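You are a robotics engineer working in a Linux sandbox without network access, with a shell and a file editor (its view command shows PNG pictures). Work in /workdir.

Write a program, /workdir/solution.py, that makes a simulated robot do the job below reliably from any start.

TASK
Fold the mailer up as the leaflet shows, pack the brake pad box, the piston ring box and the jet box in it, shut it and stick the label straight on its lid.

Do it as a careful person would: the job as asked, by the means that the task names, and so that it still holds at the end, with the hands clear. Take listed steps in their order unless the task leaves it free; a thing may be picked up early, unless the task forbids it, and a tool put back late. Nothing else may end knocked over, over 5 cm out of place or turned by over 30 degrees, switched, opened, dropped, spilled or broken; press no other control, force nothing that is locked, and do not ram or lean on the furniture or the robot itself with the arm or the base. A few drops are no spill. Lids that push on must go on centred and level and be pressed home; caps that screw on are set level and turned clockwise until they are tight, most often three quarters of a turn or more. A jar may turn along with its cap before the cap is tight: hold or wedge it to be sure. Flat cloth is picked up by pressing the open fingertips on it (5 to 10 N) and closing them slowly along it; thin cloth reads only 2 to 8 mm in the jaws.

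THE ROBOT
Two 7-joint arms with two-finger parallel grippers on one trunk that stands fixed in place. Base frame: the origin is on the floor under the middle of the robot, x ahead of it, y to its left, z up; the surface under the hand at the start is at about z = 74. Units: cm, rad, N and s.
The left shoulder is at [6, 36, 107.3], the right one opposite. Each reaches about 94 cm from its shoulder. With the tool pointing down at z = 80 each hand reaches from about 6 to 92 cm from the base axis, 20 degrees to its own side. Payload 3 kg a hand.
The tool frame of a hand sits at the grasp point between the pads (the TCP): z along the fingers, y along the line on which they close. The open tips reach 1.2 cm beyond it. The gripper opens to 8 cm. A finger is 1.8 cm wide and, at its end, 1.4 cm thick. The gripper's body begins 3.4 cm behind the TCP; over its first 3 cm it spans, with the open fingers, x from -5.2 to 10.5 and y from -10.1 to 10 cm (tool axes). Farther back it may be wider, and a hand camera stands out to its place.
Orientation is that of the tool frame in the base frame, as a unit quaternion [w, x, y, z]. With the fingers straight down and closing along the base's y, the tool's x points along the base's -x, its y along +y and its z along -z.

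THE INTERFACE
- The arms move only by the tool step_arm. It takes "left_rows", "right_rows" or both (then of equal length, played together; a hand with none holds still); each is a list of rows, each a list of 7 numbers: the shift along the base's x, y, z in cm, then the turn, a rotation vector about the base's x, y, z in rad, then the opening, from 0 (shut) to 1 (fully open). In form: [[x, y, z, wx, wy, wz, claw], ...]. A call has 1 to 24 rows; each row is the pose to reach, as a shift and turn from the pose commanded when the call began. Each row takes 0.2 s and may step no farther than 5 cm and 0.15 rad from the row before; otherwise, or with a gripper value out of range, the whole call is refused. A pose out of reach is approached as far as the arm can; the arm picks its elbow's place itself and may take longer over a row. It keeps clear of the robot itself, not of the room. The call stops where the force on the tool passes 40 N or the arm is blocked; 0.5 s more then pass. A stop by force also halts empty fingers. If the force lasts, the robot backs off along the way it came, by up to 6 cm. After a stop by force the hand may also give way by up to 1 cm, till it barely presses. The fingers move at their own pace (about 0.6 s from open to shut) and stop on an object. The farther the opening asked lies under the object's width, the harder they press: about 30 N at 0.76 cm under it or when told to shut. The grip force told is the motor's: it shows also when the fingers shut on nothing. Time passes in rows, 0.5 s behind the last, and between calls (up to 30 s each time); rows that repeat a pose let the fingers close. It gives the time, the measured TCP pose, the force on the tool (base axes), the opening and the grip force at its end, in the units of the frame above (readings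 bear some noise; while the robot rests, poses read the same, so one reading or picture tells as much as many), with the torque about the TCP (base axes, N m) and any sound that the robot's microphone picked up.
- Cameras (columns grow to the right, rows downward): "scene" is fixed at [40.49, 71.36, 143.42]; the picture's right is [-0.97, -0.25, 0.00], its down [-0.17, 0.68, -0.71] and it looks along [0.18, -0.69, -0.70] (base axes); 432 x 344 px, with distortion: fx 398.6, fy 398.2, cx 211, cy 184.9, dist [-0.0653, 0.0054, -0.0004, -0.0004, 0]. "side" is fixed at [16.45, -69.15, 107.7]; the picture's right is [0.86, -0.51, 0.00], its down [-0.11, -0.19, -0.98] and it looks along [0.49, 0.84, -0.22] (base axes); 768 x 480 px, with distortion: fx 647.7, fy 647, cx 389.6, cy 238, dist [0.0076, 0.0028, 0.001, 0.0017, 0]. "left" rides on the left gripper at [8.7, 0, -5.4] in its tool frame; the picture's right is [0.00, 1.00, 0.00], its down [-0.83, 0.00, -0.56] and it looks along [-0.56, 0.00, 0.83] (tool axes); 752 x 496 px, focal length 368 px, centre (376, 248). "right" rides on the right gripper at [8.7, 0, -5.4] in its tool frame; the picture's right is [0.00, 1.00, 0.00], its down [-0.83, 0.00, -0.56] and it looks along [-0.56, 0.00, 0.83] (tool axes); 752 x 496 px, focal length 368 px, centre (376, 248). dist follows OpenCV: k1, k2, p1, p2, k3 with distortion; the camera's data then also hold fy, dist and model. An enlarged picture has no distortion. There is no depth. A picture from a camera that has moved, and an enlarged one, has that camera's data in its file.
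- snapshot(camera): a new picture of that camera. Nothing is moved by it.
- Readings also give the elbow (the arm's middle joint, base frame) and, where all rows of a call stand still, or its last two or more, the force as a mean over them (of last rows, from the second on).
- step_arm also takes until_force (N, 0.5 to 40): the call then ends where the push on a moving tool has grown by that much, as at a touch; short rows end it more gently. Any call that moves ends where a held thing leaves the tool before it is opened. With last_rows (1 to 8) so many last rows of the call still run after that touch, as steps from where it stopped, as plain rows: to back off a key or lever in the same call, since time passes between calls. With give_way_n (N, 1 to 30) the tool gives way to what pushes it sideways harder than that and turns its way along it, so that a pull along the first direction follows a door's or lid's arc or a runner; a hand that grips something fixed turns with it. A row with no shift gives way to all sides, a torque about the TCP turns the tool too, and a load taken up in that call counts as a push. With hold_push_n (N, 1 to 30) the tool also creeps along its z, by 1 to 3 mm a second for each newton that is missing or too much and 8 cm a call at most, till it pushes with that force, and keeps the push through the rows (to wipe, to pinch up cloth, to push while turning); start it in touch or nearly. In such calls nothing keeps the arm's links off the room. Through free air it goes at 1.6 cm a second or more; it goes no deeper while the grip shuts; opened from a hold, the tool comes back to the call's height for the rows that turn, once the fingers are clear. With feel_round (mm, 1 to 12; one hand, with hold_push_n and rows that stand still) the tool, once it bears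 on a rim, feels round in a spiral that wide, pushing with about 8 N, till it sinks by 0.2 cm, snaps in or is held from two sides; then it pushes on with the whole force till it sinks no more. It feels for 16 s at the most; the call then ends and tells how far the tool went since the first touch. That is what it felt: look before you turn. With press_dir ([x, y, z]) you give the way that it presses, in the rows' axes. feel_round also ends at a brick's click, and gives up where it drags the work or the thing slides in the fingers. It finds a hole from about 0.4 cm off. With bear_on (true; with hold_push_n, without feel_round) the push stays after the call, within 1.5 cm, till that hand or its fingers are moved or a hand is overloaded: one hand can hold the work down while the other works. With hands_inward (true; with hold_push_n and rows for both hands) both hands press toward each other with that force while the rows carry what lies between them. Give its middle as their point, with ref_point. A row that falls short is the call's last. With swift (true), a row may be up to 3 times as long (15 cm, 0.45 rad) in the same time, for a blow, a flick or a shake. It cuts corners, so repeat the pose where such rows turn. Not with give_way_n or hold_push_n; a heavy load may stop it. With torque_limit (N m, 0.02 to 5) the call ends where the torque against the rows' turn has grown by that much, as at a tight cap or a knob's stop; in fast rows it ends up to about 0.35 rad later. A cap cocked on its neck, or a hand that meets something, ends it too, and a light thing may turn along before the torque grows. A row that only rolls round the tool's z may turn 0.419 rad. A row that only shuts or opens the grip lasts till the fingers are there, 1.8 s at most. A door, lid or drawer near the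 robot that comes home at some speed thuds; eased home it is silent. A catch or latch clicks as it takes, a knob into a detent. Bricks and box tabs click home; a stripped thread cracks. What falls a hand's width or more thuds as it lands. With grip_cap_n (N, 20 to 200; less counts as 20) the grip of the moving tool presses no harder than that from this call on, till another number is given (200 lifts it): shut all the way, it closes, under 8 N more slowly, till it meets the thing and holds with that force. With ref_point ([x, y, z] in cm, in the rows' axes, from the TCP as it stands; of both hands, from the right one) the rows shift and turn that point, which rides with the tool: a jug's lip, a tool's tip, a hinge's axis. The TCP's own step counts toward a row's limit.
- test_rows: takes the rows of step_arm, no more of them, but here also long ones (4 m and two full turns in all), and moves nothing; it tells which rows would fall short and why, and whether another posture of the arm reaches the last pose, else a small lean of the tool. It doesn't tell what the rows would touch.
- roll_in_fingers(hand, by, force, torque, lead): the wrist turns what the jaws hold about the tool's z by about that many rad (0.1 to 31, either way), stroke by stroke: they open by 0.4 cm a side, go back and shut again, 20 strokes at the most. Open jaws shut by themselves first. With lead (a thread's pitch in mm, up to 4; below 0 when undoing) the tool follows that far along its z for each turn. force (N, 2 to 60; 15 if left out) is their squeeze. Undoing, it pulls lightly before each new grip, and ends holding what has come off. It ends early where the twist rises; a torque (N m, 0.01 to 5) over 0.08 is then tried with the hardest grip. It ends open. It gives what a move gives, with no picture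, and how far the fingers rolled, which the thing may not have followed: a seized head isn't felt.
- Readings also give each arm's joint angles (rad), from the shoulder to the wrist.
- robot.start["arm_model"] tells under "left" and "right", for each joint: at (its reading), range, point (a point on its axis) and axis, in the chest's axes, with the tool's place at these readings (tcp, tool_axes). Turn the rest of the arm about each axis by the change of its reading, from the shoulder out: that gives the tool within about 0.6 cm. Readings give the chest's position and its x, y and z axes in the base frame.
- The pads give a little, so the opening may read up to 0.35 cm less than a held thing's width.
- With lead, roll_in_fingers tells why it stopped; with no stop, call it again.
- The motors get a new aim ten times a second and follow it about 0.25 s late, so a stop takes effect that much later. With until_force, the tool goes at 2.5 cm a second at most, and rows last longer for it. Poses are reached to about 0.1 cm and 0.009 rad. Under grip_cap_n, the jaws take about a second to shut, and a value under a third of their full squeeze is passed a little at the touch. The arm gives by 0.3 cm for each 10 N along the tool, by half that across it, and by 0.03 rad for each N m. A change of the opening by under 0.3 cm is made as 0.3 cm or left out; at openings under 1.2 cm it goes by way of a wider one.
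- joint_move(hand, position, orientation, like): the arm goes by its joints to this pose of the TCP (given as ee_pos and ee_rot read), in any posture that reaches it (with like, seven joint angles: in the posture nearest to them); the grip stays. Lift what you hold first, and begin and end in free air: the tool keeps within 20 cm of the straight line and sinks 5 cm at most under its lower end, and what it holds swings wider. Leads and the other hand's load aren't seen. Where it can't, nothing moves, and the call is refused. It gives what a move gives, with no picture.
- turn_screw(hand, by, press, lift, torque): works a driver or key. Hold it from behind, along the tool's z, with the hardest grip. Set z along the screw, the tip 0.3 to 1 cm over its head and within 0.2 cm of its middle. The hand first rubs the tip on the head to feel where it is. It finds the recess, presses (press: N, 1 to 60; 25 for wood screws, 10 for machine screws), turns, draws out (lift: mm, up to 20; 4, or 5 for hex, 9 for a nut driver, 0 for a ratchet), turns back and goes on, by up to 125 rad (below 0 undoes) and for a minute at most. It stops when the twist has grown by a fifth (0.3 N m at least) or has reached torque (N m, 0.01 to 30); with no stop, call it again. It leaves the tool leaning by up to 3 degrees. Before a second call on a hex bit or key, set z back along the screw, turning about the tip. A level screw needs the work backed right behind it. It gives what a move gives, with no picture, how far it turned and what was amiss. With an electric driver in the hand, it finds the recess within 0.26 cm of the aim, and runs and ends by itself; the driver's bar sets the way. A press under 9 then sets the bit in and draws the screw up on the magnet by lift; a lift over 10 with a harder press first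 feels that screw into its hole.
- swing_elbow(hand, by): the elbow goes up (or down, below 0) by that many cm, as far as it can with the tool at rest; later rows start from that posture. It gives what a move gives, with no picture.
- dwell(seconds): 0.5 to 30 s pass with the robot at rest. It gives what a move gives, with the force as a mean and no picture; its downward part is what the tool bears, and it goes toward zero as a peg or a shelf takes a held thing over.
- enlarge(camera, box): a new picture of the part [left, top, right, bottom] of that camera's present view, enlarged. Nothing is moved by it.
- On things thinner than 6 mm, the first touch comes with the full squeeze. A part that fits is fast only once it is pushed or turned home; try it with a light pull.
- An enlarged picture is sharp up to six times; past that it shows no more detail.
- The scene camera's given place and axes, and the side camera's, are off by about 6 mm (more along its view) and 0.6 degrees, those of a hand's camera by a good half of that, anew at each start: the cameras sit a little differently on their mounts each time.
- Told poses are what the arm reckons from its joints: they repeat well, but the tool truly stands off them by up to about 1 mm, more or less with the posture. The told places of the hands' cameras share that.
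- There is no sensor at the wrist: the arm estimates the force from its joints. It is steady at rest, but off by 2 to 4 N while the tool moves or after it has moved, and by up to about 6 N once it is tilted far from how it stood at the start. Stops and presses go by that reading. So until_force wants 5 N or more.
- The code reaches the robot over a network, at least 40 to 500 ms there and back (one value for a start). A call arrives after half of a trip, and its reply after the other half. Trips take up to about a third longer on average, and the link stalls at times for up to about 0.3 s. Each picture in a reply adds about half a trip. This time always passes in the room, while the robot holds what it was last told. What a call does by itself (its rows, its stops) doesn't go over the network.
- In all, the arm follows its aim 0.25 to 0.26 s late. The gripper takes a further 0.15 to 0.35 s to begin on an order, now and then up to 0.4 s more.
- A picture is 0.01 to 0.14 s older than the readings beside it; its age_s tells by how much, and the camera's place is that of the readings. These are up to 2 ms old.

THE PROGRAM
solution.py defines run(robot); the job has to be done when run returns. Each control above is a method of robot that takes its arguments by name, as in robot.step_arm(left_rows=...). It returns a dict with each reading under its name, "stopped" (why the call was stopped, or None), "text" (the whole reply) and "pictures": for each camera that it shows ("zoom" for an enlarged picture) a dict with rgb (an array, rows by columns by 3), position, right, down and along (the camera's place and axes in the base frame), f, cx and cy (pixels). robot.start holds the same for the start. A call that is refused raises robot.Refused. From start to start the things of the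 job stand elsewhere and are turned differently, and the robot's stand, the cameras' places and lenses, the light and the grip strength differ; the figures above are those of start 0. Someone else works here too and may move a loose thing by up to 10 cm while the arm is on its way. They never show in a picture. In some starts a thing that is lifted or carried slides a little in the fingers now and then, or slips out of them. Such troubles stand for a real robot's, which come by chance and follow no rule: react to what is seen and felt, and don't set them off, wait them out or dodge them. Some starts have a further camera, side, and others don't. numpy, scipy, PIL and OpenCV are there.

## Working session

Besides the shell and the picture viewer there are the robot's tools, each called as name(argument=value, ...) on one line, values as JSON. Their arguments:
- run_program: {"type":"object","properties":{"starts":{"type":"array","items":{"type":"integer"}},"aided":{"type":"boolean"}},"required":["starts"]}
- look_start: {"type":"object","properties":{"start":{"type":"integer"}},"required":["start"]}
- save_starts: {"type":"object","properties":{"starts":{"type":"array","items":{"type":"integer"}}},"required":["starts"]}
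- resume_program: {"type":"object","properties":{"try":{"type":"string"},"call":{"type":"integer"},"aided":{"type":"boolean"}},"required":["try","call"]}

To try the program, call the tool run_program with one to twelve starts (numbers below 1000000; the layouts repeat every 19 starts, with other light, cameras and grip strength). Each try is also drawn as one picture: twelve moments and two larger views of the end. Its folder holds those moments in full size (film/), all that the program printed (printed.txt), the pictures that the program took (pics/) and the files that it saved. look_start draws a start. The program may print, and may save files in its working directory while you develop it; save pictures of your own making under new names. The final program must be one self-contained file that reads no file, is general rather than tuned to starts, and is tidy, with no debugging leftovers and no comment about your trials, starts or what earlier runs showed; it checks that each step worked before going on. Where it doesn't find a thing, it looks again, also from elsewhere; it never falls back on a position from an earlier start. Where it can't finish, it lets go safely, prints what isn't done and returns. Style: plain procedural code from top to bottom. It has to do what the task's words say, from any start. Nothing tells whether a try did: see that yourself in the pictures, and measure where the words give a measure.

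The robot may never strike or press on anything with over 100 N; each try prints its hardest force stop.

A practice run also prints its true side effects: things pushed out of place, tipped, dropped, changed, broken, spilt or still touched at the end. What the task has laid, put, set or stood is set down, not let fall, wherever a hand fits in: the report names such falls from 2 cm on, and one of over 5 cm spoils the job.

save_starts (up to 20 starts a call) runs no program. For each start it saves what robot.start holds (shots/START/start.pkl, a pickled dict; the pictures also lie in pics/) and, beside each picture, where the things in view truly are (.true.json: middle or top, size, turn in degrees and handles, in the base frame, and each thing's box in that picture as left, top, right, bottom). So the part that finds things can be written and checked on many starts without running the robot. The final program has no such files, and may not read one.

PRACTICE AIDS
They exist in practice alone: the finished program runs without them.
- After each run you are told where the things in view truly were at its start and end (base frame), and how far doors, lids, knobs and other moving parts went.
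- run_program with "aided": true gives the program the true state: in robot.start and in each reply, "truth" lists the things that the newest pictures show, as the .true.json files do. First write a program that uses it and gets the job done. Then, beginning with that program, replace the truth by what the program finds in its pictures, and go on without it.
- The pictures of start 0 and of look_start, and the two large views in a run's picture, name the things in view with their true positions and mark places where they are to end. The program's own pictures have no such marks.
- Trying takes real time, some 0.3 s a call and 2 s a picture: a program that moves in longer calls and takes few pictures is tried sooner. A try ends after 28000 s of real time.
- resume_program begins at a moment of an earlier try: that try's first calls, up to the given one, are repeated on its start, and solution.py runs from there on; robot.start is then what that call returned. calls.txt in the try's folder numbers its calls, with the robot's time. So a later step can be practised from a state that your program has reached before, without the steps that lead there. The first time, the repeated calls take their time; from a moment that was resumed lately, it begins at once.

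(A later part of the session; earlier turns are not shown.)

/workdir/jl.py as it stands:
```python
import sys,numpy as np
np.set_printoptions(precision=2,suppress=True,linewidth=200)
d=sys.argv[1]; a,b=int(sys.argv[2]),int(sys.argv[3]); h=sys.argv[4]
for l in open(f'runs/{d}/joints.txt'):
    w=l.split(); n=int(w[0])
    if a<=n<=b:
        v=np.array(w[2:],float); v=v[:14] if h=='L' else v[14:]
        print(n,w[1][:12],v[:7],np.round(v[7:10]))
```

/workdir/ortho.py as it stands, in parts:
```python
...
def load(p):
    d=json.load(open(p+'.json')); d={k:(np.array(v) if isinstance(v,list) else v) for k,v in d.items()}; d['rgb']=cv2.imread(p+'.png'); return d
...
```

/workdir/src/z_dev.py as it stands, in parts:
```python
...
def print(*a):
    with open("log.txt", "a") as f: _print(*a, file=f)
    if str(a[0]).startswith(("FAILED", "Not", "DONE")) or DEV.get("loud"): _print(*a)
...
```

View /workdir/v/a.jpg

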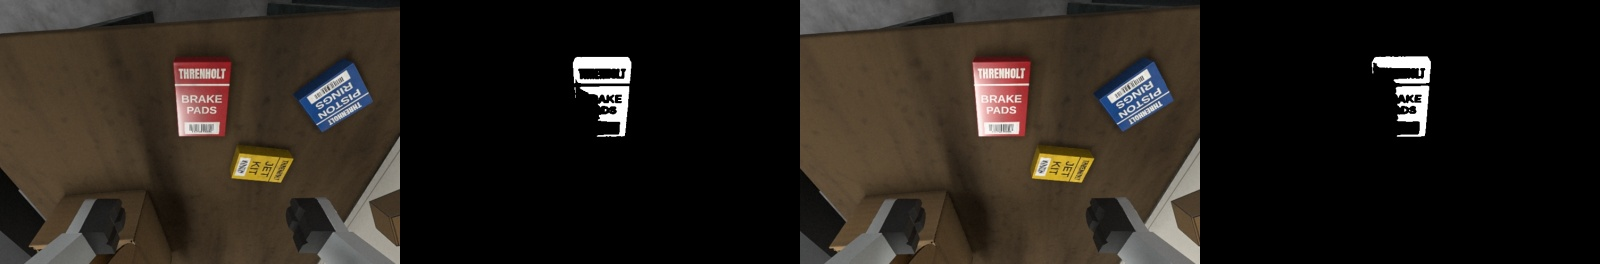

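```bash
cd /workdir && python3 - <<'E'
import pickle,numpy as np
np.set_printoptions(precision=0,suppress=True,linewidth=200)
L=pickle.load(open('lay.pkl','rb'))
print(L[0].keys(), L[0]['T'].keys())
for s in range(19):
    T=L[s]['T']; 
    print(s,'edge',L[s]['edge'],*['%s(%.0f,%.0f)'%(k[:5],*T[k]['centre'][:2]) for k in T if k in ('mailer','brake pad box','piston ring box','jet box','label') or 'leaf' in k], {k:np.round(v,1) for k,v in L[s].items() if k not in('T','edge') and np.size(v)<4})
E
cat kin.py; cat conf.py; cat dry.py
```

```text
dict_keys(['T', 'edge', 'M']) dict_keys(['mailer', 'brake pad box', 'mailer inside', 'piston ring box', 'jet box', 'label', 'label feeder', 'mailer right back ear', 'mailer right lid wing', 'mailer right wall top', 'mailer right outer wall', 'mailer right inner wall', 'mailer left inner wall', 'mailer back wall', 'mailer left wall top', 'mailer lid'])
0 edge 36.09999999999991 maile(49,1) brake(59,34) pisto(67,33) jet b(70,22) label(71,-24) {}
1 edge 33.89999999999991 maile(47,-10) brake(66,18) pisto(81,20) jet b(66,6) label(64,-39) {}
2 edge 29.09999999999993 maile(43,0) brake(62,26) pisto(72,25) jet b(70,16) label(64,-30) {}
3 edge 33.69999999999992 maile(49,-12) brake(55,19) pisto(74,15) jet b(64,17) label(61,-41) {}
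4 edge 30.49999999999993 maile(46,4) brake(60,34) pisto(72,24) jet b(59,24) label(64,-22) {}
5 edge 36.299999999999905 maile(47,-10) brake(68,14) pisto(78,12) jet b(52,19) label(73,-38) {}
6 edge 30.699999999999925 maile(48,1) brake(62,23) pisto(72,20) jet b(76,30) label(60,-23) {}
7 edge 41.39999999999989 maile(51,3) brake(71,26) pisto(84,28) jet b(72,19) label(73,-25) {}
8 edge 35.09999999999991 maile(46,-2) brake(71,18) pisto(79,5) jet b(85,19) label(68,-33) {}
9 edge 25.699999999999946 maile(36,15) brake(55,31) pisto(70,35) jet b(70,25) label(53,-18) maile(82,8) {}
10 edge 30.799999999999926 maile(43,-6) brake(59,22) pisto(76,19) jet b(67,15) label(58,-30) {}
11 edge 26.099999999999945 maile(41,7) brake(53,37) pisto(64,40) jet b(67,30) label(54,-21) {}
12 edge 31.89999999999992 maile(49,-6) brake(52,29) pisto(70,26) jet b(60,17) label(60,-26) {}
13 edge 31.799999999999923 maile(44,-2) brake(62,22) pisto(74,13) jet b(66,14) label(59,-31) {}
14 edge 35.59999999999991 maile(50,-7) brake(65,22) pisto(79,12) jet b(78,24) label(74,-33) {}
15 edge 30.299999999999926 maile(43,7) brake(60,23) pisto(71,23) jet b(82,29) label(60,-26) {}
16 edge 25.599999999999945 maile(40,-7) brake(57,17) pisto(69,14) jet b(60,8) label(56,-38) {}
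17 edge 23.79999999999995 maile(41,-2) brake(53,29) pisto(68,19) jet b(53,22) label(59,-26) {}
18 edge 26.79999999999994 maile(36,-2) brake(53,22) pisto(66,22) jet b(60,13) label(52,-29) {}
# offline kinematics (dev only)
import pickle, numpy as np, cv2
from scipy.spatial.transform import Rotation
_S=pickle.load(open('shots/0/start.pkl','rb'))
ARM={}
for h,n in ((1,'left'),(-1,'right')):
    m=_S['arm_model'][n]; T=np.eye(4); T[:3,:3]=np.array(m['tool_axes']).T; T[:3,3]=np.array(m['tcp'])+(0,0,107.3)
    u,_,vt=np.linalg.svd(T[:3,:3]); T[:3,:3]=u@vt
    ax=np.array(m['axis']); ax/=np.linalg.norm(ax,axis=1,keepdims=True)
    ARM[h]=dict(at=np.array(m['at']),rng=np.array(m['range']),p=np.array(m['point'])+(0,0,107.3),ax=ax,T=T)
def fk(h,q):
    A=ARM[h]; R=np.eye(3); t=np.zeros(3); P=[]; W=[]
    for i in range(7):
        P.append(R@A['p'][i]+t); W.append(R@A['ax'][i])
        r=cv2.Rodrigues(A['ax'][i]*(q[i]-A['at'][i]))[0]; t=t+R@(A['p'][i]-r@A['p'][i]); R=R@r
    T=np.eye(4); T[:3,:3]=R@A['T'][:3,:3]; T[:3,3]=R@A['T'][:3,3]+t
    return T,np.array(P),np.array(W)
def ik(h,q,G,its=6,pull=0.25):
    A=ARM[h]; lo,hi=A['rng'].T; q=q.copy()
    for k in range(its+25):
        T,P,W=fk(h,q); e=np.r_[(G[:3,3]-T[:3,3])/20,cv2.Rodrigues(G[:3,:3]@T[:3,:3].T)[0][:,0]]
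        if k>=its and np.abs(e).max()<2e-3: break
        J=np.vstack([np.cross(W,T[:3,3]-P).T/20,W.T])
        g=-0.3*np.array([0,0,q[2],0,0.3*q[4],0,0])+(np.clip(0.35-(q-lo),0,1)**2-np.clip(0.35-(hi-q),0,1)**2)*12
        free=np.ones(7)
        for _ in range(3):
            Jf=J*free; Ji=Jf.T@np.linalg.inv(Jf@Jf.T+2e-4*np.eye(6)); d=Ji@e
            if k<its: d=d+np.clip(pull*(np.diag(free)-Ji@Jf)@g,-.05,.05)
            d*=min(1,0.25/(np.abs(d).max()+1e-9))
            bad=((q+d<lo)&(q<lo+1e-6))|((q+d>hi)&(q>hi-1e-6))
            if not (bad&(free>0)).any(): break
            free[bad]=0
        q=np.clip(q+d,lo,hi)
    return q,np.abs(e).max()*20
def seg(a,b,n): return a+(b-a)*np.linspace(0,1,n)[:,None]
def spheres(h,q):
    T,P,W=fk(h,q); tcp,(x,y,z)=T[:3,3],T[:3,:3].T; p7=tcp-21.1*z
    parts=[(seg(P[1],P[2],5),7),(seg(P[2],P[3],2),7),(seg(P[3],P[4],8),7),(seg(P[4],p7,2),6.5),(seg(p7-4*z,tcp-11*z,4),5.5)]
    return np.vstack([np.c_[p,np.full(len(p),r)] for p,r in parts])
def hand_pts(T):
    pts=[(x,y,z) for x in(-3,3) for y in (-10.1,-5,0,5,10.1) for z in(-3.4,-10)]+[(x,y,z) for x in (7,10.5) for y in(-2.2,2.2) for z in(-3.6,-7.4)]+[(-5.2,0,-4.5),(0,0,1.2)]
    return np.array(pts)@T[:3,:3].T+T[:3,3]
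def arm_gap(qs):
    S={h:spheres(h,qs[h]) for h in qs}; H={h:np.c_[hand_pts(fk(h,qs[h])[0]),np.zeros(30)] for h in qs}
    def gap(a,b): return (np.linalg.norm(a[:,None,:3]-b[None,:,:3],axis=2)-a[:,None,3]-b[None,:,3]).min()
    return min(gap(S[1],S[-1]),gap(S[1],H[-1]),gap(H[1],S[-1]))
def platform_gap(h,q):
    T=fk(h,q)[0]; p=hand_pts(T); s=spheres(h,q)[7:]
    d=lambda p: np.hypot((p[:,0]-15).clip(0),(p[:,2]-74).clip(0))+np.maximum(p[:,0]-15,p[:,2]-74).clip(None,0)
    return min(d(p).min(),(d(s)-s[:,3]).min())
def table_gap(h,q,edge):
    s=spheres(h,q)[7:]; s=s[s[:,0]>edge-5]
    return (s[:,2]-74-s[:,3]).min() if len(s) else 99
import sys
from kin import *
np.set_printoptions(precision=2,suppress=True,linewidth=200)
NM=['up']*5+['elb']*2+['fore']*8+['wr']*2+['fl']*4
def show(d,n=None):
    rows=[l.split() for l in open(f'runs/{d}/joints.txt')]
    w=rows[-1] if n is None else [r for r in rows if int(r[0])==n][0]
    v=np.array(w[2:],float); q={1:v[:7],-1:v[14:21]}
    S={h:np.vstack([spheres(h,q[h]),np.c_[hand_pts(fk(h,q[h])[0]),np.zeros(30)]]) for h in q}; N=NM+['hand']*30
    D=np.linalg.norm(S[1][:,None,:3]-S[-1][None,:,:3],axis=2)-S[1][:,None,3]-S[-1][None,:,3]
    i,j=np.unravel_index(D.argmin(),D.shape)
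    print(d,w[0],w[1],'gap %.1f'%D.min(),'L',N[i],np.round(S[1][i,:3]),'R',N[j],np.round(S[-1][j,:3]))
    for h in q: P=fk(h,q[h])[1]; print('   ','LR'[h<0],q[h],'tcp',np.round(fk(h,q[h])[0][:3,3]),'elbow',np.round(P[3]),'wrist',np.round(P[4]))
for a in sys.argv[1:]:
    d,*n=a.split(':'); show(d,int(n[0]) if n else None)
# dry run of the whole program on kinematics only: python3 dry.py layouts [from..to] [margin]
import sys,glob,pickle
from kin import *
exec(''.join(open(f).read() for f in sorted(glob.glob('src/[a-w]_*.py'))))
np.set_printoptions(precision=1,suppress=True,linewidth=170)
LAY=pickle.load(open('lay.pkl','rb')); Q={}; REC={}; W={}
ALL=eval(open('build.py').read().split('ALL=')[1].split('\n')[0])
def note(*a,**k): pass
def tab(*a,**k): pass
def unwind(h):
    if not -1.1<Q[h][2]<0.7:
        move({h:park(h)}); G=park(h)[0]; x,y=G[:2,3]-SHOULDER*(1,h); hd=-h*np.arctan2(y,x); Q[h],e=ik(h,np.array([hd,-.5,0,2.6,0,.9,hd-h*attitude(G)[2]]),G)
def wait(s): pass
def measured(h): return aim[h]
def opening(h): return jaws[h]
def force(h): return vec(0,0,0)
def travel(hand,target,width): go({hand:(target,width)})
def press_down(hand,target,push): go({hand:target}); pins[hand]=push
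def bear_down(h): pass
def arms(*a): pass
def pinch(h,n,what): jaws[h]=0
def look(h): return None
def holds(n): return True
def rec(k,v,line):
    r=REC.setdefault(W['stage'],{})
    if k not in r or v<r[k][0]: r[k]=(v,line)
def move(ways,step=4.0,spin=0.13,slack=1.2,carrying=False,**o):
    rows=plan_rows(ways,max(step,3),0.13); f=sys._getframe(1)
    while f.f_code.co_name in ('go','leave','set_jaws','press_down'): f=f.f_back
    line=f.f_code.co_name[:12]+':%d'%f.f_lineno
    for i in range(len(next(iter(rows.values())))):
        for h in rows:
            G,w=rows[h][i]
            if np.abs(G-aim[h]).max()>1e-6:
                Q[h],e=ik(h,Q[h],G,its=2); lo,hi=ARM[h]['rng'].T; m=np.minimum(Q[h]-lo,hi-Q[h]); n='LR'[h<0]
                rec(n+'err',-e,line); rec(n+'j%d'%(m.argmin()+1),m.min(),line); rec(n+'plat',platform_gap(h,Q[h]),line); rec(n+'table',table_gap(h,Q[h],job['edge'][0,3]),line)
            aim[h],jaws[h]=G,w
        rec('arms',arm_gap(Q),line)
    state['sounds']+='click'
    if o.get('until_force')==18: aim[h]=shift(0,0,0)@aim[h]
    return not (o.get('until_force',99)<6)
def fit_flat(v,frame,*a): return frame,1.0
def refind_blank(h): return 0
def find_mailer(v,frame,r): return frame,1.0
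def find_label(v,level,win,*a,**k): return (W['label'] if level>81.3 and not W.get('taken') else label_place()),1.0
def leaflet_points(v): return W['leaf']
def find_block(v,name,size,level,wanted=None):
    if level>74.2: return (job['box'],0) if name in W['packed'] else None
    return W['B'][name],0.0
_place=place_carton
def place_carton(name,*a): _place(name,*a); W['packed'].add(name)
_take=take_label
def lock_side_wall(hand):
    go({hand: astride_wall(hand, 5, 3.2)}); rock_wall(hand); go({hand:astride_wall(hand,0,1.0)})
_draw=draw_carton
def draw_carton(name,*a): _draw(name,*a); W['B'][name]=shift(-9,0,0)@W['B'][name]; print('   draw',name)
def take_label(*a): r=_take(*a); W['taken']=True; return r
def setup(s):
    d=LAY[s]; e=min((25.6,30.7,35.6,40.6),key=lambda k:abs(k-d['edge'])); T=d['T']; job.clear(); REC.clear(); W.clear(); state['sounds']=''
    job.update(box=d['M'].copy(),edge=shift(e,d['M'][1,3],74))
    W.update(label=upright(*T['label']['centre'],T['label']['yaw']+90),packed=set(),B={n:upright(*T[n]['centre'][:2],74,T[n]['yaw']+(90 if 'brake' in n else 0)) for n in CARTONS},
        leaf=np.array([(e+50.3+.25*z,y,74+z) for y in np.arange(-15,25.,2)+d['M'][1,3] for z in range(1,30,2)]))
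    S=pickle.load(open(f'shots/{s}/start.pkl','rb'))
    for h in (1,-1):
        Q[h]=np.array(S[NAME[h]+'_joint angles']); aim[h]=fk(h,Q[h])[0]; jaws[h]=8
    W['stage']='survey'; go({hand: tool((44, 24 * hand, TABLE + 30), -Z, hand * Y) for hand in (LEFT, RIGHT)})
LIM=dict(err=-0.15,plat=1.6,table=1.0,arms=0.3)
def report(s):
    out=[]
    for st,r in REC.items():
        bad=['%s=%.2f@%s'%(k,v,l) for k,(v,l) in r.items() if v<LIM.get(k[1:] if k!='arms' else k,0.02)]
        if bad: out.append('   '+st+': '+' '.join(bad))
    print(s,'edge %.0f y %.0f'%(job['edge'][0,3],job['box'][1,3]),'first',job.get('first'),'aside',job.get('aside')); print('\n'.join(out)) if out else 0
if __name__=='__main__':
    last=sys.argv[2] if len(sys.argv)>2 else None
    for s in eval(sys.argv[1]):
        setup(s)
        for st in ALL[1:]:
            W['stage']=st
            try: eval(st if '(' in st else st+'()')
            except Failed as e: print('   FAILED',st,e); break
            if st==last: break
        report(s); sys.stdout.flush()
```

```bash
cd /workdir && python3 jl.py 069_start8 372 420 L | awk 'NR%1==0' | cut -c1-100; python3 jl.py 069_start12 400 414 L; python3 jl.py 069_start1 380 400 L
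```

```text
373 set_jaws [ 1.27  0.54 -0.31  2.25  0.79  0.32  0.41] [40. -6. 78.]
374 go [ 1.43  0.33 -0.47  2.36  0.56  0.4   0.63] [38. -6. 86.]
375 go [ 1.55 -0.21 -0.6   2.13 -0.05  1.04  1.11] [ 38.  -6. 114.]
376 go [ 1.5  -0.1  -0.66  2.23  0.1   1.08  0.95] [ 37.  -2. 104.]
378 go_park [ 1.33 -1.03 -0.76  2.66 -0.64  1.4  -0.43] [ 36.  23. 108.]
379 travel [ 1.33 -1.03 -0.76  2.66 -0.64  1.4  -0.43] [ 36.  23. 108.]
380 go [ 1.33 -1.03 -0.76  2.66 -0.64  1.4  -0.43] [ 36.  23. 108.]
381 go [ 1.33 -1.03 -0.76  2.66 -0.64  1.4  -0.43] [ 36.  23. 108.]
382 go [ 1.33 -1.03 -0.76  2.66 -0.64  1.4  -0.43] [ 36.  23. 108.]
383 set_jaws [ 1.33 -1.03 -0.76  2.66 -0.64  1.4  -0.43] [ 36.  23. 108.]
385 go [ 1.33 -1.03 -0.76  2.66 -0.64  1.4  -0.43] [ 36.  23. 108.]
386 go [ 1.33 -1.03 -0.76  2.66 -0.64  1.4  -0.43] [ 36.  23. 108.]
387 go [ 1.33 -1.03 -0.76  2.66 -0.64  1.4  -0.43] [ 36.  23. 108.]
388 go_park [ 1.44 -0.89 -0.96  2.47 -0.7   1.36 -0.69] [ 44.  25. 108.]
389 go [ 1.73 -0.03 -0.98  2.15  0.11  1.14  0.7 ] [ 42.   0. 104.]
391 go_park [ 1.45 -0.91 -0.97  2.47 -0.72  1.38 -0.68] [ 44.  25. 108.]
392 go [ 1.45 -0.91 -0.97  2.46 -0.72  1.38 -0.67] [ 44.  25. 108.]
393 go [ 1.45 -0.91 -0.97  2.46 -0.72  1.38 -0.67] [ 44.  25. 108.]
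394 go [ 1.45 -0.91 -0.97  2.46 -0.72  1.38 -0.67] [ 44.  25. 108.]
395 set_jaws [ 1.45 -0.91 -0.97  2.46 -0.72  1.38 -0.67] [ 44.  25. 108.]
397 go [ 1.6  -0.98 -1.6   2.52  0.06  0.59  0.59] [52. 22. 98.]
398 go [ 1.93 -1.3  -1.94  2.3   0.43  0.59  0.94] [56. 17. 88.]
399 go [ 2.03 -1.35 -1.92  2.29  0.47  0.48  0.93] [56. 12. 88.]
400 go [ 2.04 -1.41 -1.89  2.4   0.5   0.33  0.88] [52.  8. 88.]
401 go [ 2.05 -1.41 -1.89  2.4   0.51  0.33  0.88] [52.  8. 88.]
402 go [ 2.13 -1.44 -1.88  2.37  0.52  0.27  0.87] [52.  5. 88.]
403 go [ 2.13 -1.44 -1.88  2.36  0.52  0.27  0.88] [52.  5. 88.]
404 set_jaws [ 2.14 -1.44 -1.88  2.36  0.52  0.28  0.88] [52.  5. 88.]
407 go [ 2.05 -1.42 -1.89  2.4   0.48  0.31  0.9 ] [52.  8. 88.]
408 go [ 1.93 -1.34 -1.92  2.43  0.46  0.43  0.9 ] [51. 13. 88.]
409 go [ 1.71 -1.18 -1.75  2.5   0.49  0.61  1.03] [51. 19. 96.]
410 go_park [ 1.36 -0.9  -1.11  2.56 -0.53  0.98 -0.08] [ 46.  23. 105.]
411 go_park [ 1.44 -0.92 -0.96  2.47 -0.73  1.37 -0.68] [ 44.  25. 108.]
413 go [ 1.44 -0.92 -0.96  2.47 -0.72  1.37 -0.67] [ 44.  25. 108.]
414 go_park [ 1.45 -0.91 -0.96  2.47 -0.72  1.37 -0.67] [ 44.  25. 108.]
415 go [ 2.86 -0.59 -1.93  1.78 -0.59  1.21 -0.46] [ 52.  -6. 104.]
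416 go [ 2.86 -0.75 -1.93  1.84 -0.78  1.14 -0.36] [52. -6. 97.]
417 go [ 2.86 -0.75 -1.93  1.83 -0.78  1.14 -0.36] [52. -6. 97.]
418 set_jaws [ 2.86 -0.75 -1.93  1.83 -0.78  1.14 -0.36] [52. -6. 97.]
420 go [ 2.86 -0.75 -1.93  1.83 -0.78  1.14 -0.36] [52. -6. 97.]
400 go [ 0.32  0.47 -0.26  2.33  1.65  1.52  0.36] [51. 14. 88.]
401 go [ 0.25  0.48 -0.31  2.33  1.55  1.58  0.35] [51. 19. 88.]
402 go [ 0.19  0.28 -0.4   2.37  1.39  1.63  0.48] [51. 25. 96.]
403 go_park [ 0.3  -0.43 -0.26  2.6   0.33  0.97 -0.88] [ 46.  30. 105.]
404 go_park [ 0.34 -0.53 -0.19  2.56 -0.1   1.1  -1.34] [ 44.  31. 108.]
406 go [ 0.34 -0.53 -0.19  2.56 -0.1   1.11 -1.34] [ 44.  31. 108.]
407 go_park [ 0.34 -0.53 -0.19  2.56 -0.1   1.11 -1.34] [ 44.  31. 108.]
408 go [ 0.56  0.15  0.1   1.96 -0.02  1.03 -0.89] [ 52.  -0. 104.]
409 go [ 0.56  0.23  0.11  2.04 -0.03  0.87 -0.89] [52.  0. 97.]
410 go [ 0.56  0.23  0.11  2.04 -0.03  0.87 -0.89] [52.  0. 97.]
411 set_jaws [ 0.56  0.23  0.11  2.04 -0.03  0.87 -0.89] [52.  0. 97.]
413 go [ 0.56  0.23  0.11  2.04 -0.03  0.86 -0.89] [52.  0. 97.]
414 go [ 0.56  0.23  0.11  2.04 -0.03  0.86 -0.89] [52. -0. 97.]
381 go [ 1.28  0.4  -0.59  1.87  0.28  0.95 -1.01] [52. -6. 97.]
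382 go [ 1.28  0.4  -0.59  1.88  0.28  0.95 -1.01] [52. -6. 97.]
383 go [ 1.28  0.4  -0.59  1.87  0.28  0.95 -1.01] [52. -6. 97.]
384 go [ 1.28  0.4  -0.59  1.87  0.28  0.95 -1.02] [52. -6. 97.]
385 go [ 1.28  0.4  -0.59  1.87  0.28  0.95 -1.02] [52. -6. 97.]
386 go [ 1.28  0.4  -0.59  1.87  0.28  0.95 -1.01] [52. -6. 97.]
387 go [ 1.28  0.4  -0.59  1.87  0.28  0.95 -1.01] [52. -6. 97.]
388 set_jaws [ 1.28  0.4  -0.59  1.87  0.28  0.95 -1.02] [52. -6. 97.]
390 go [ 1.32  0.31 -0.65  1.79  0.21  1.12 -0.97] [ 52.  -6. 105.]
391 go [ 0.88  0.81 -0.5   1.17  0.6   1.81 -1.18] [56. -4. 97.]
392 go [ 0.97  0.7  -0.49  1.45  0.58  1.64 -1.21] [52. -4. 94.]
393 go [ 0.99  0.72 -0.51  1.46  0.6   1.63 -1.22] [52. -4. 93.]
394 go [ 1.    0.71 -0.5   1.5   0.6   1.6  -1.23] [51. -4. 92.]
396 go [ 1.    0.71 -0.5   1.5   0.6   1.59 -1.23] [51. -4. 92.]
397 go [ 1.    0.71 -0.5   1.5   0.6   1.59 -1.23] [51. -4. 92.]
398 go [ 1.    0.71 -0.5   1.5   0.6   1.59 -1.23] [51. -4. 92.]
399 go_park [ 1.    0.71 -0.5   1.5   0.6   1.59 -1.23] [51. -4. 92.]
400 go_park [ 1.    0.71 -0.5   1.5   0.6   1.59 -1.23] [51. -4. 92.]
```

```bash
cd /workdir && cat ed.py build.py && python3 - <<'E'
import pickle
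L=pickle.load(open('lay.pkl','rb'))
print(L[0]['T']['mailer inside']); print(L[0]['T']['label']); print(L[0]['T']['label feeder']); print(L[9]['T'].keys())
E
```

```text
def sub(f,a,b):
    f='src/'+f+'.py'; s=open(f).read(); assert s.count(a)==1,(f,a,s.count(a)); open(f,'w').write(s.replace(a,b))
def redef(f,name,new):
    import re
    f='src/'+f+'.py'; s=open(f).read(); m=re.search(r'^def '+name+r'\(.*?(?=^\S|\Z)',s,re.S|re.M); 
    m=re.search(r'^def '+name+r'\(.*?\n(?=\n\n\S|\Z)',s,re.S|re.M); assert m,name
    open(f,'w').write(s[:m.start()]+new.strip('\n')+'\n'+s[m.end():])
import sys,glob,pickle,base64,zlib
# usage: build.py "stage1;stage2" [try ck] [opts]
ALL='survey;locate_label;drag_to_edge;take_front_wall;crease_back_wall;fold_front_ears;fold_back_ears;raise_side_wall(RIGHT);roll_side_wall(RIGHT);let_go_of_wall(RIGHT);hold_front_wall(RIGHT);release_back_wall(LEFT);slide_back;raise_side_wall(LEFT);roll_side_wall(LEFT);let_go_of_wall(LEFT);let_go_of_front_wall(RIGHT);pack;move_mailer_in;fold_wings;fold_flap(LEFT);release_wing(RIGHT);lower_lid(LEFT);push_lid_down(LEFT);look_into_mailer(LEFT);go_park(LEFT);locate_label( );take_label;lay_label;press_label;check_label'.split(';')
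def expand(t):
    if '..' not in t: return [t]
    a,b=t.split('..'); return ALL[ALL.index(a) if a else 0:ALL.index(b)+1 if b else None]
stages=[x for t in sys.argv[1].split(';') for x in expand(t)]; res=''; opts='{}'
rest=sys.argv[2:]
if rest and rest[-1].startswith('{'): opts=rest.pop()
if rest:
    raw=open(f'runs/{rest[0]}/ck_{rest[1]}.pkl','rb').read(); res=base64.b64encode(zlib.compress(raw)).decode(); print('resume',rest[0],'call',pickle.loads(raw)['n'])
src=''.join(open(f).read() for f in sorted(glob.glob('src/[a-x]_*.py')))+open('src/z_dev.py').read()
src+=f'\nSTAGES={stages!r}\nRESUME={res!r}\nOPTS={opts}\n'
compile(src,'solution.py','exec'); open('solution.py','w').write(src)
{'name': 'mailer inside', 'top': [49.8, 1.0, 74.3], 'size': [15.2, 9.6], 'yaw': -87.0}
{'name': 'label', 'centre': [71.1, -24.0, 81.5], 'size': [6.0, 8.5, 0.0], 'yaw': -107.0, 'tilt': 0, 'foot_top_z': [81.4, 81.6]}
{'name': 'label feeder', 'centre': [75.0, -25.2, 77.7], 'size': [12.0, 11.8, 7.5], 'yaw': -107.0, 'tilt': 0, 'foot_top_z': [74.0, 81.5]}
dict_keys(['mailer', 'brake pad box', 'mailer inside', 'piston ring box', 'jet box', 'label', 'label feeder', 'mailer left inner wall', 'mailer leaflet', 'mailer left wall top', 'mailer right lid wing', 'mailer left outer wall', 'mailer left back ear', 'mailer tuck flap', 'mailer right back ear', 'mailer left front ear'])
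```

```bash
cd /workdir && python3 - <<'E'
import pickle,numpy as np,json
L=pickle.load(open('lay.pkl','rb'))
for s in range(0,19,3):
    M=L[s]['M']; T=L[s]['T']
    if 'mailer inside' in T: print(s,np.round(np.linalg.inv(M)@[*T['mailer inside']['top'],1],2), np.round(np.linalg.inv(M)@[*T['mailer']['centre'],1],2),T['mailer']['size'])
E
ls runs/069_start1; tail -30 runs/069_start1/printed.txt; ls runs/069_start1/film
```

```text
0 [ 0.4  -0.02  0.3   1.  ] [ 0.  -0.   0.1  1. ] [19.6, 12.3, 0.3]
3 [0.44 0.07 0.3  1.  ] [0.  0.  0.1 1. ] [19.6, 12.3, 0.3]
6 [0.39 0.08 0.3  1.  ] [0.  0.  0.1 1. ] [19.6, 12.3, 0.3]
9 [0.39 0.07 0.3  1.  ] [0.  0.  0.1 1. ] [19.6, 12.3, 0.3]
12 [0.41 0.06 0.3  1.  ] [0.  0.  0.1 1. ] [19.6, 12.3, 0.3]
15 [0.41 0.04 0.3  1.  ] [ 0.  -0.   0.1  1. ] [19.6, 12.3, 0.3]
18 [0.39 0.07 0.3  1.  ] [0.  0.  0.1 1. ] [19.6, 12.3, 0.3]
calls.txt
ck_104.pkl
ck_109.pkl
ck_11.pkl
ck_121.pkl
ck_135.pkl
ck_140.pkl
ck_145.pkl
ck_156.pkl
ck_159.pkl
ck_17.pkl
ck_171.pkl
ck_182.pkl
ck_186.pkl
ck_201.pkl
ck_203.pkl
ck_208.pkl
ck_21.pkl
ck_210.pkl
ck_213.pkl
ck_217.pkl
ck_223.pkl
ck_226.pkl
ck_231.pkl
ck_246.pkl
ck_248.pkl
ck_252.pkl
ck_254.pkl
ck_257.pkl
ck_26.pkl
ck_261.pkl
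ck_269.pkl
ck_275.pkl
ck_285.pkl
ck_293.pkl
ck_299.pkl
ck_30.pkl
ck_309.pkl
ck_317.pkl
ck_323.pkl
ck_333.pkl
ck_345.pkl
ck_35.pkl
ck_357.pkl
ck_366.pkl
ck_373.pkl
ck_380.pkl
ck_389.pkl
ck_395.pkl
ck_401.pkl
ck_404.pkl
ck_406.pkl
ck_410.pkl
ck_414.pkl
ck_423.pkl
ck_427.pkl
ck_429.pkl
ck_432.pkl
ck_435.pkl
ck_44.pkl
ck_441.pkl
ck_454.pkl
ck_461.pkl
ck_468.pkl
ck_475.pkl
ck_482.pkl
ck_489.pkl
ck_494.pkl
ck_55.pkl
ck_73.pkl
ck_83.pkl
ck_91.pkl
ck_check_label.pkl
ck_crease_back_wall.pkl
ck_drag_to_edge.pkl
ck_fold_back_ears.pkl
ck_fold_flapLEFT.pkl
ck_fold_front_ears.pkl
ck_fold_wings.pkl
ck_go_parkLEFT.pkl
ck_hold_front_wallRIGHT.pkl
ck_lay_label.pkl
ck_let_go_of_front_wallRIGHT.pkl
ck_let_go_of_wallLEFT.pkl
ck_let_go_of_wallRIGHT.pkl
ck_locate_label.pkl
ck_locate_label2.pkl
ck_look_into_mailerLEFT.pkl
ck_lower_lidLEFT.pkl
ck_move_mailer_in.pkl
ck_pack.pkl
ck_press_label.pkl
ck_push_lid_downLEFT.pkl
ck_raise_side_wallLEFT.pkl
ck_raise_side_wallRIGHT.pkl
ck_release_back_wallLEFT.pkl
ck_release_wingRIGHT.pkl
ck_roll_side_wallLEFT.pkl
ck_roll_side_wallRIGHT.pkl
ck_slide_back.pkl
ck_survey.pkl
ck_take_front_wall.pkl
ck_take_label.pkl
film
film.png
joints.txt
log.txt
m0.jpg
m1.jpg
m2.jpg
m3.jpg
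pics
printed.txt
solution.py
DONE 495
00_0s.png
01_37s.png
02_62s.png
03_116s.png
04_167s.png
05_271s.png
06_341s.png
07_477s.png
08_663s.png
09_868s.png
10_966s.png
11_1072s.png
```

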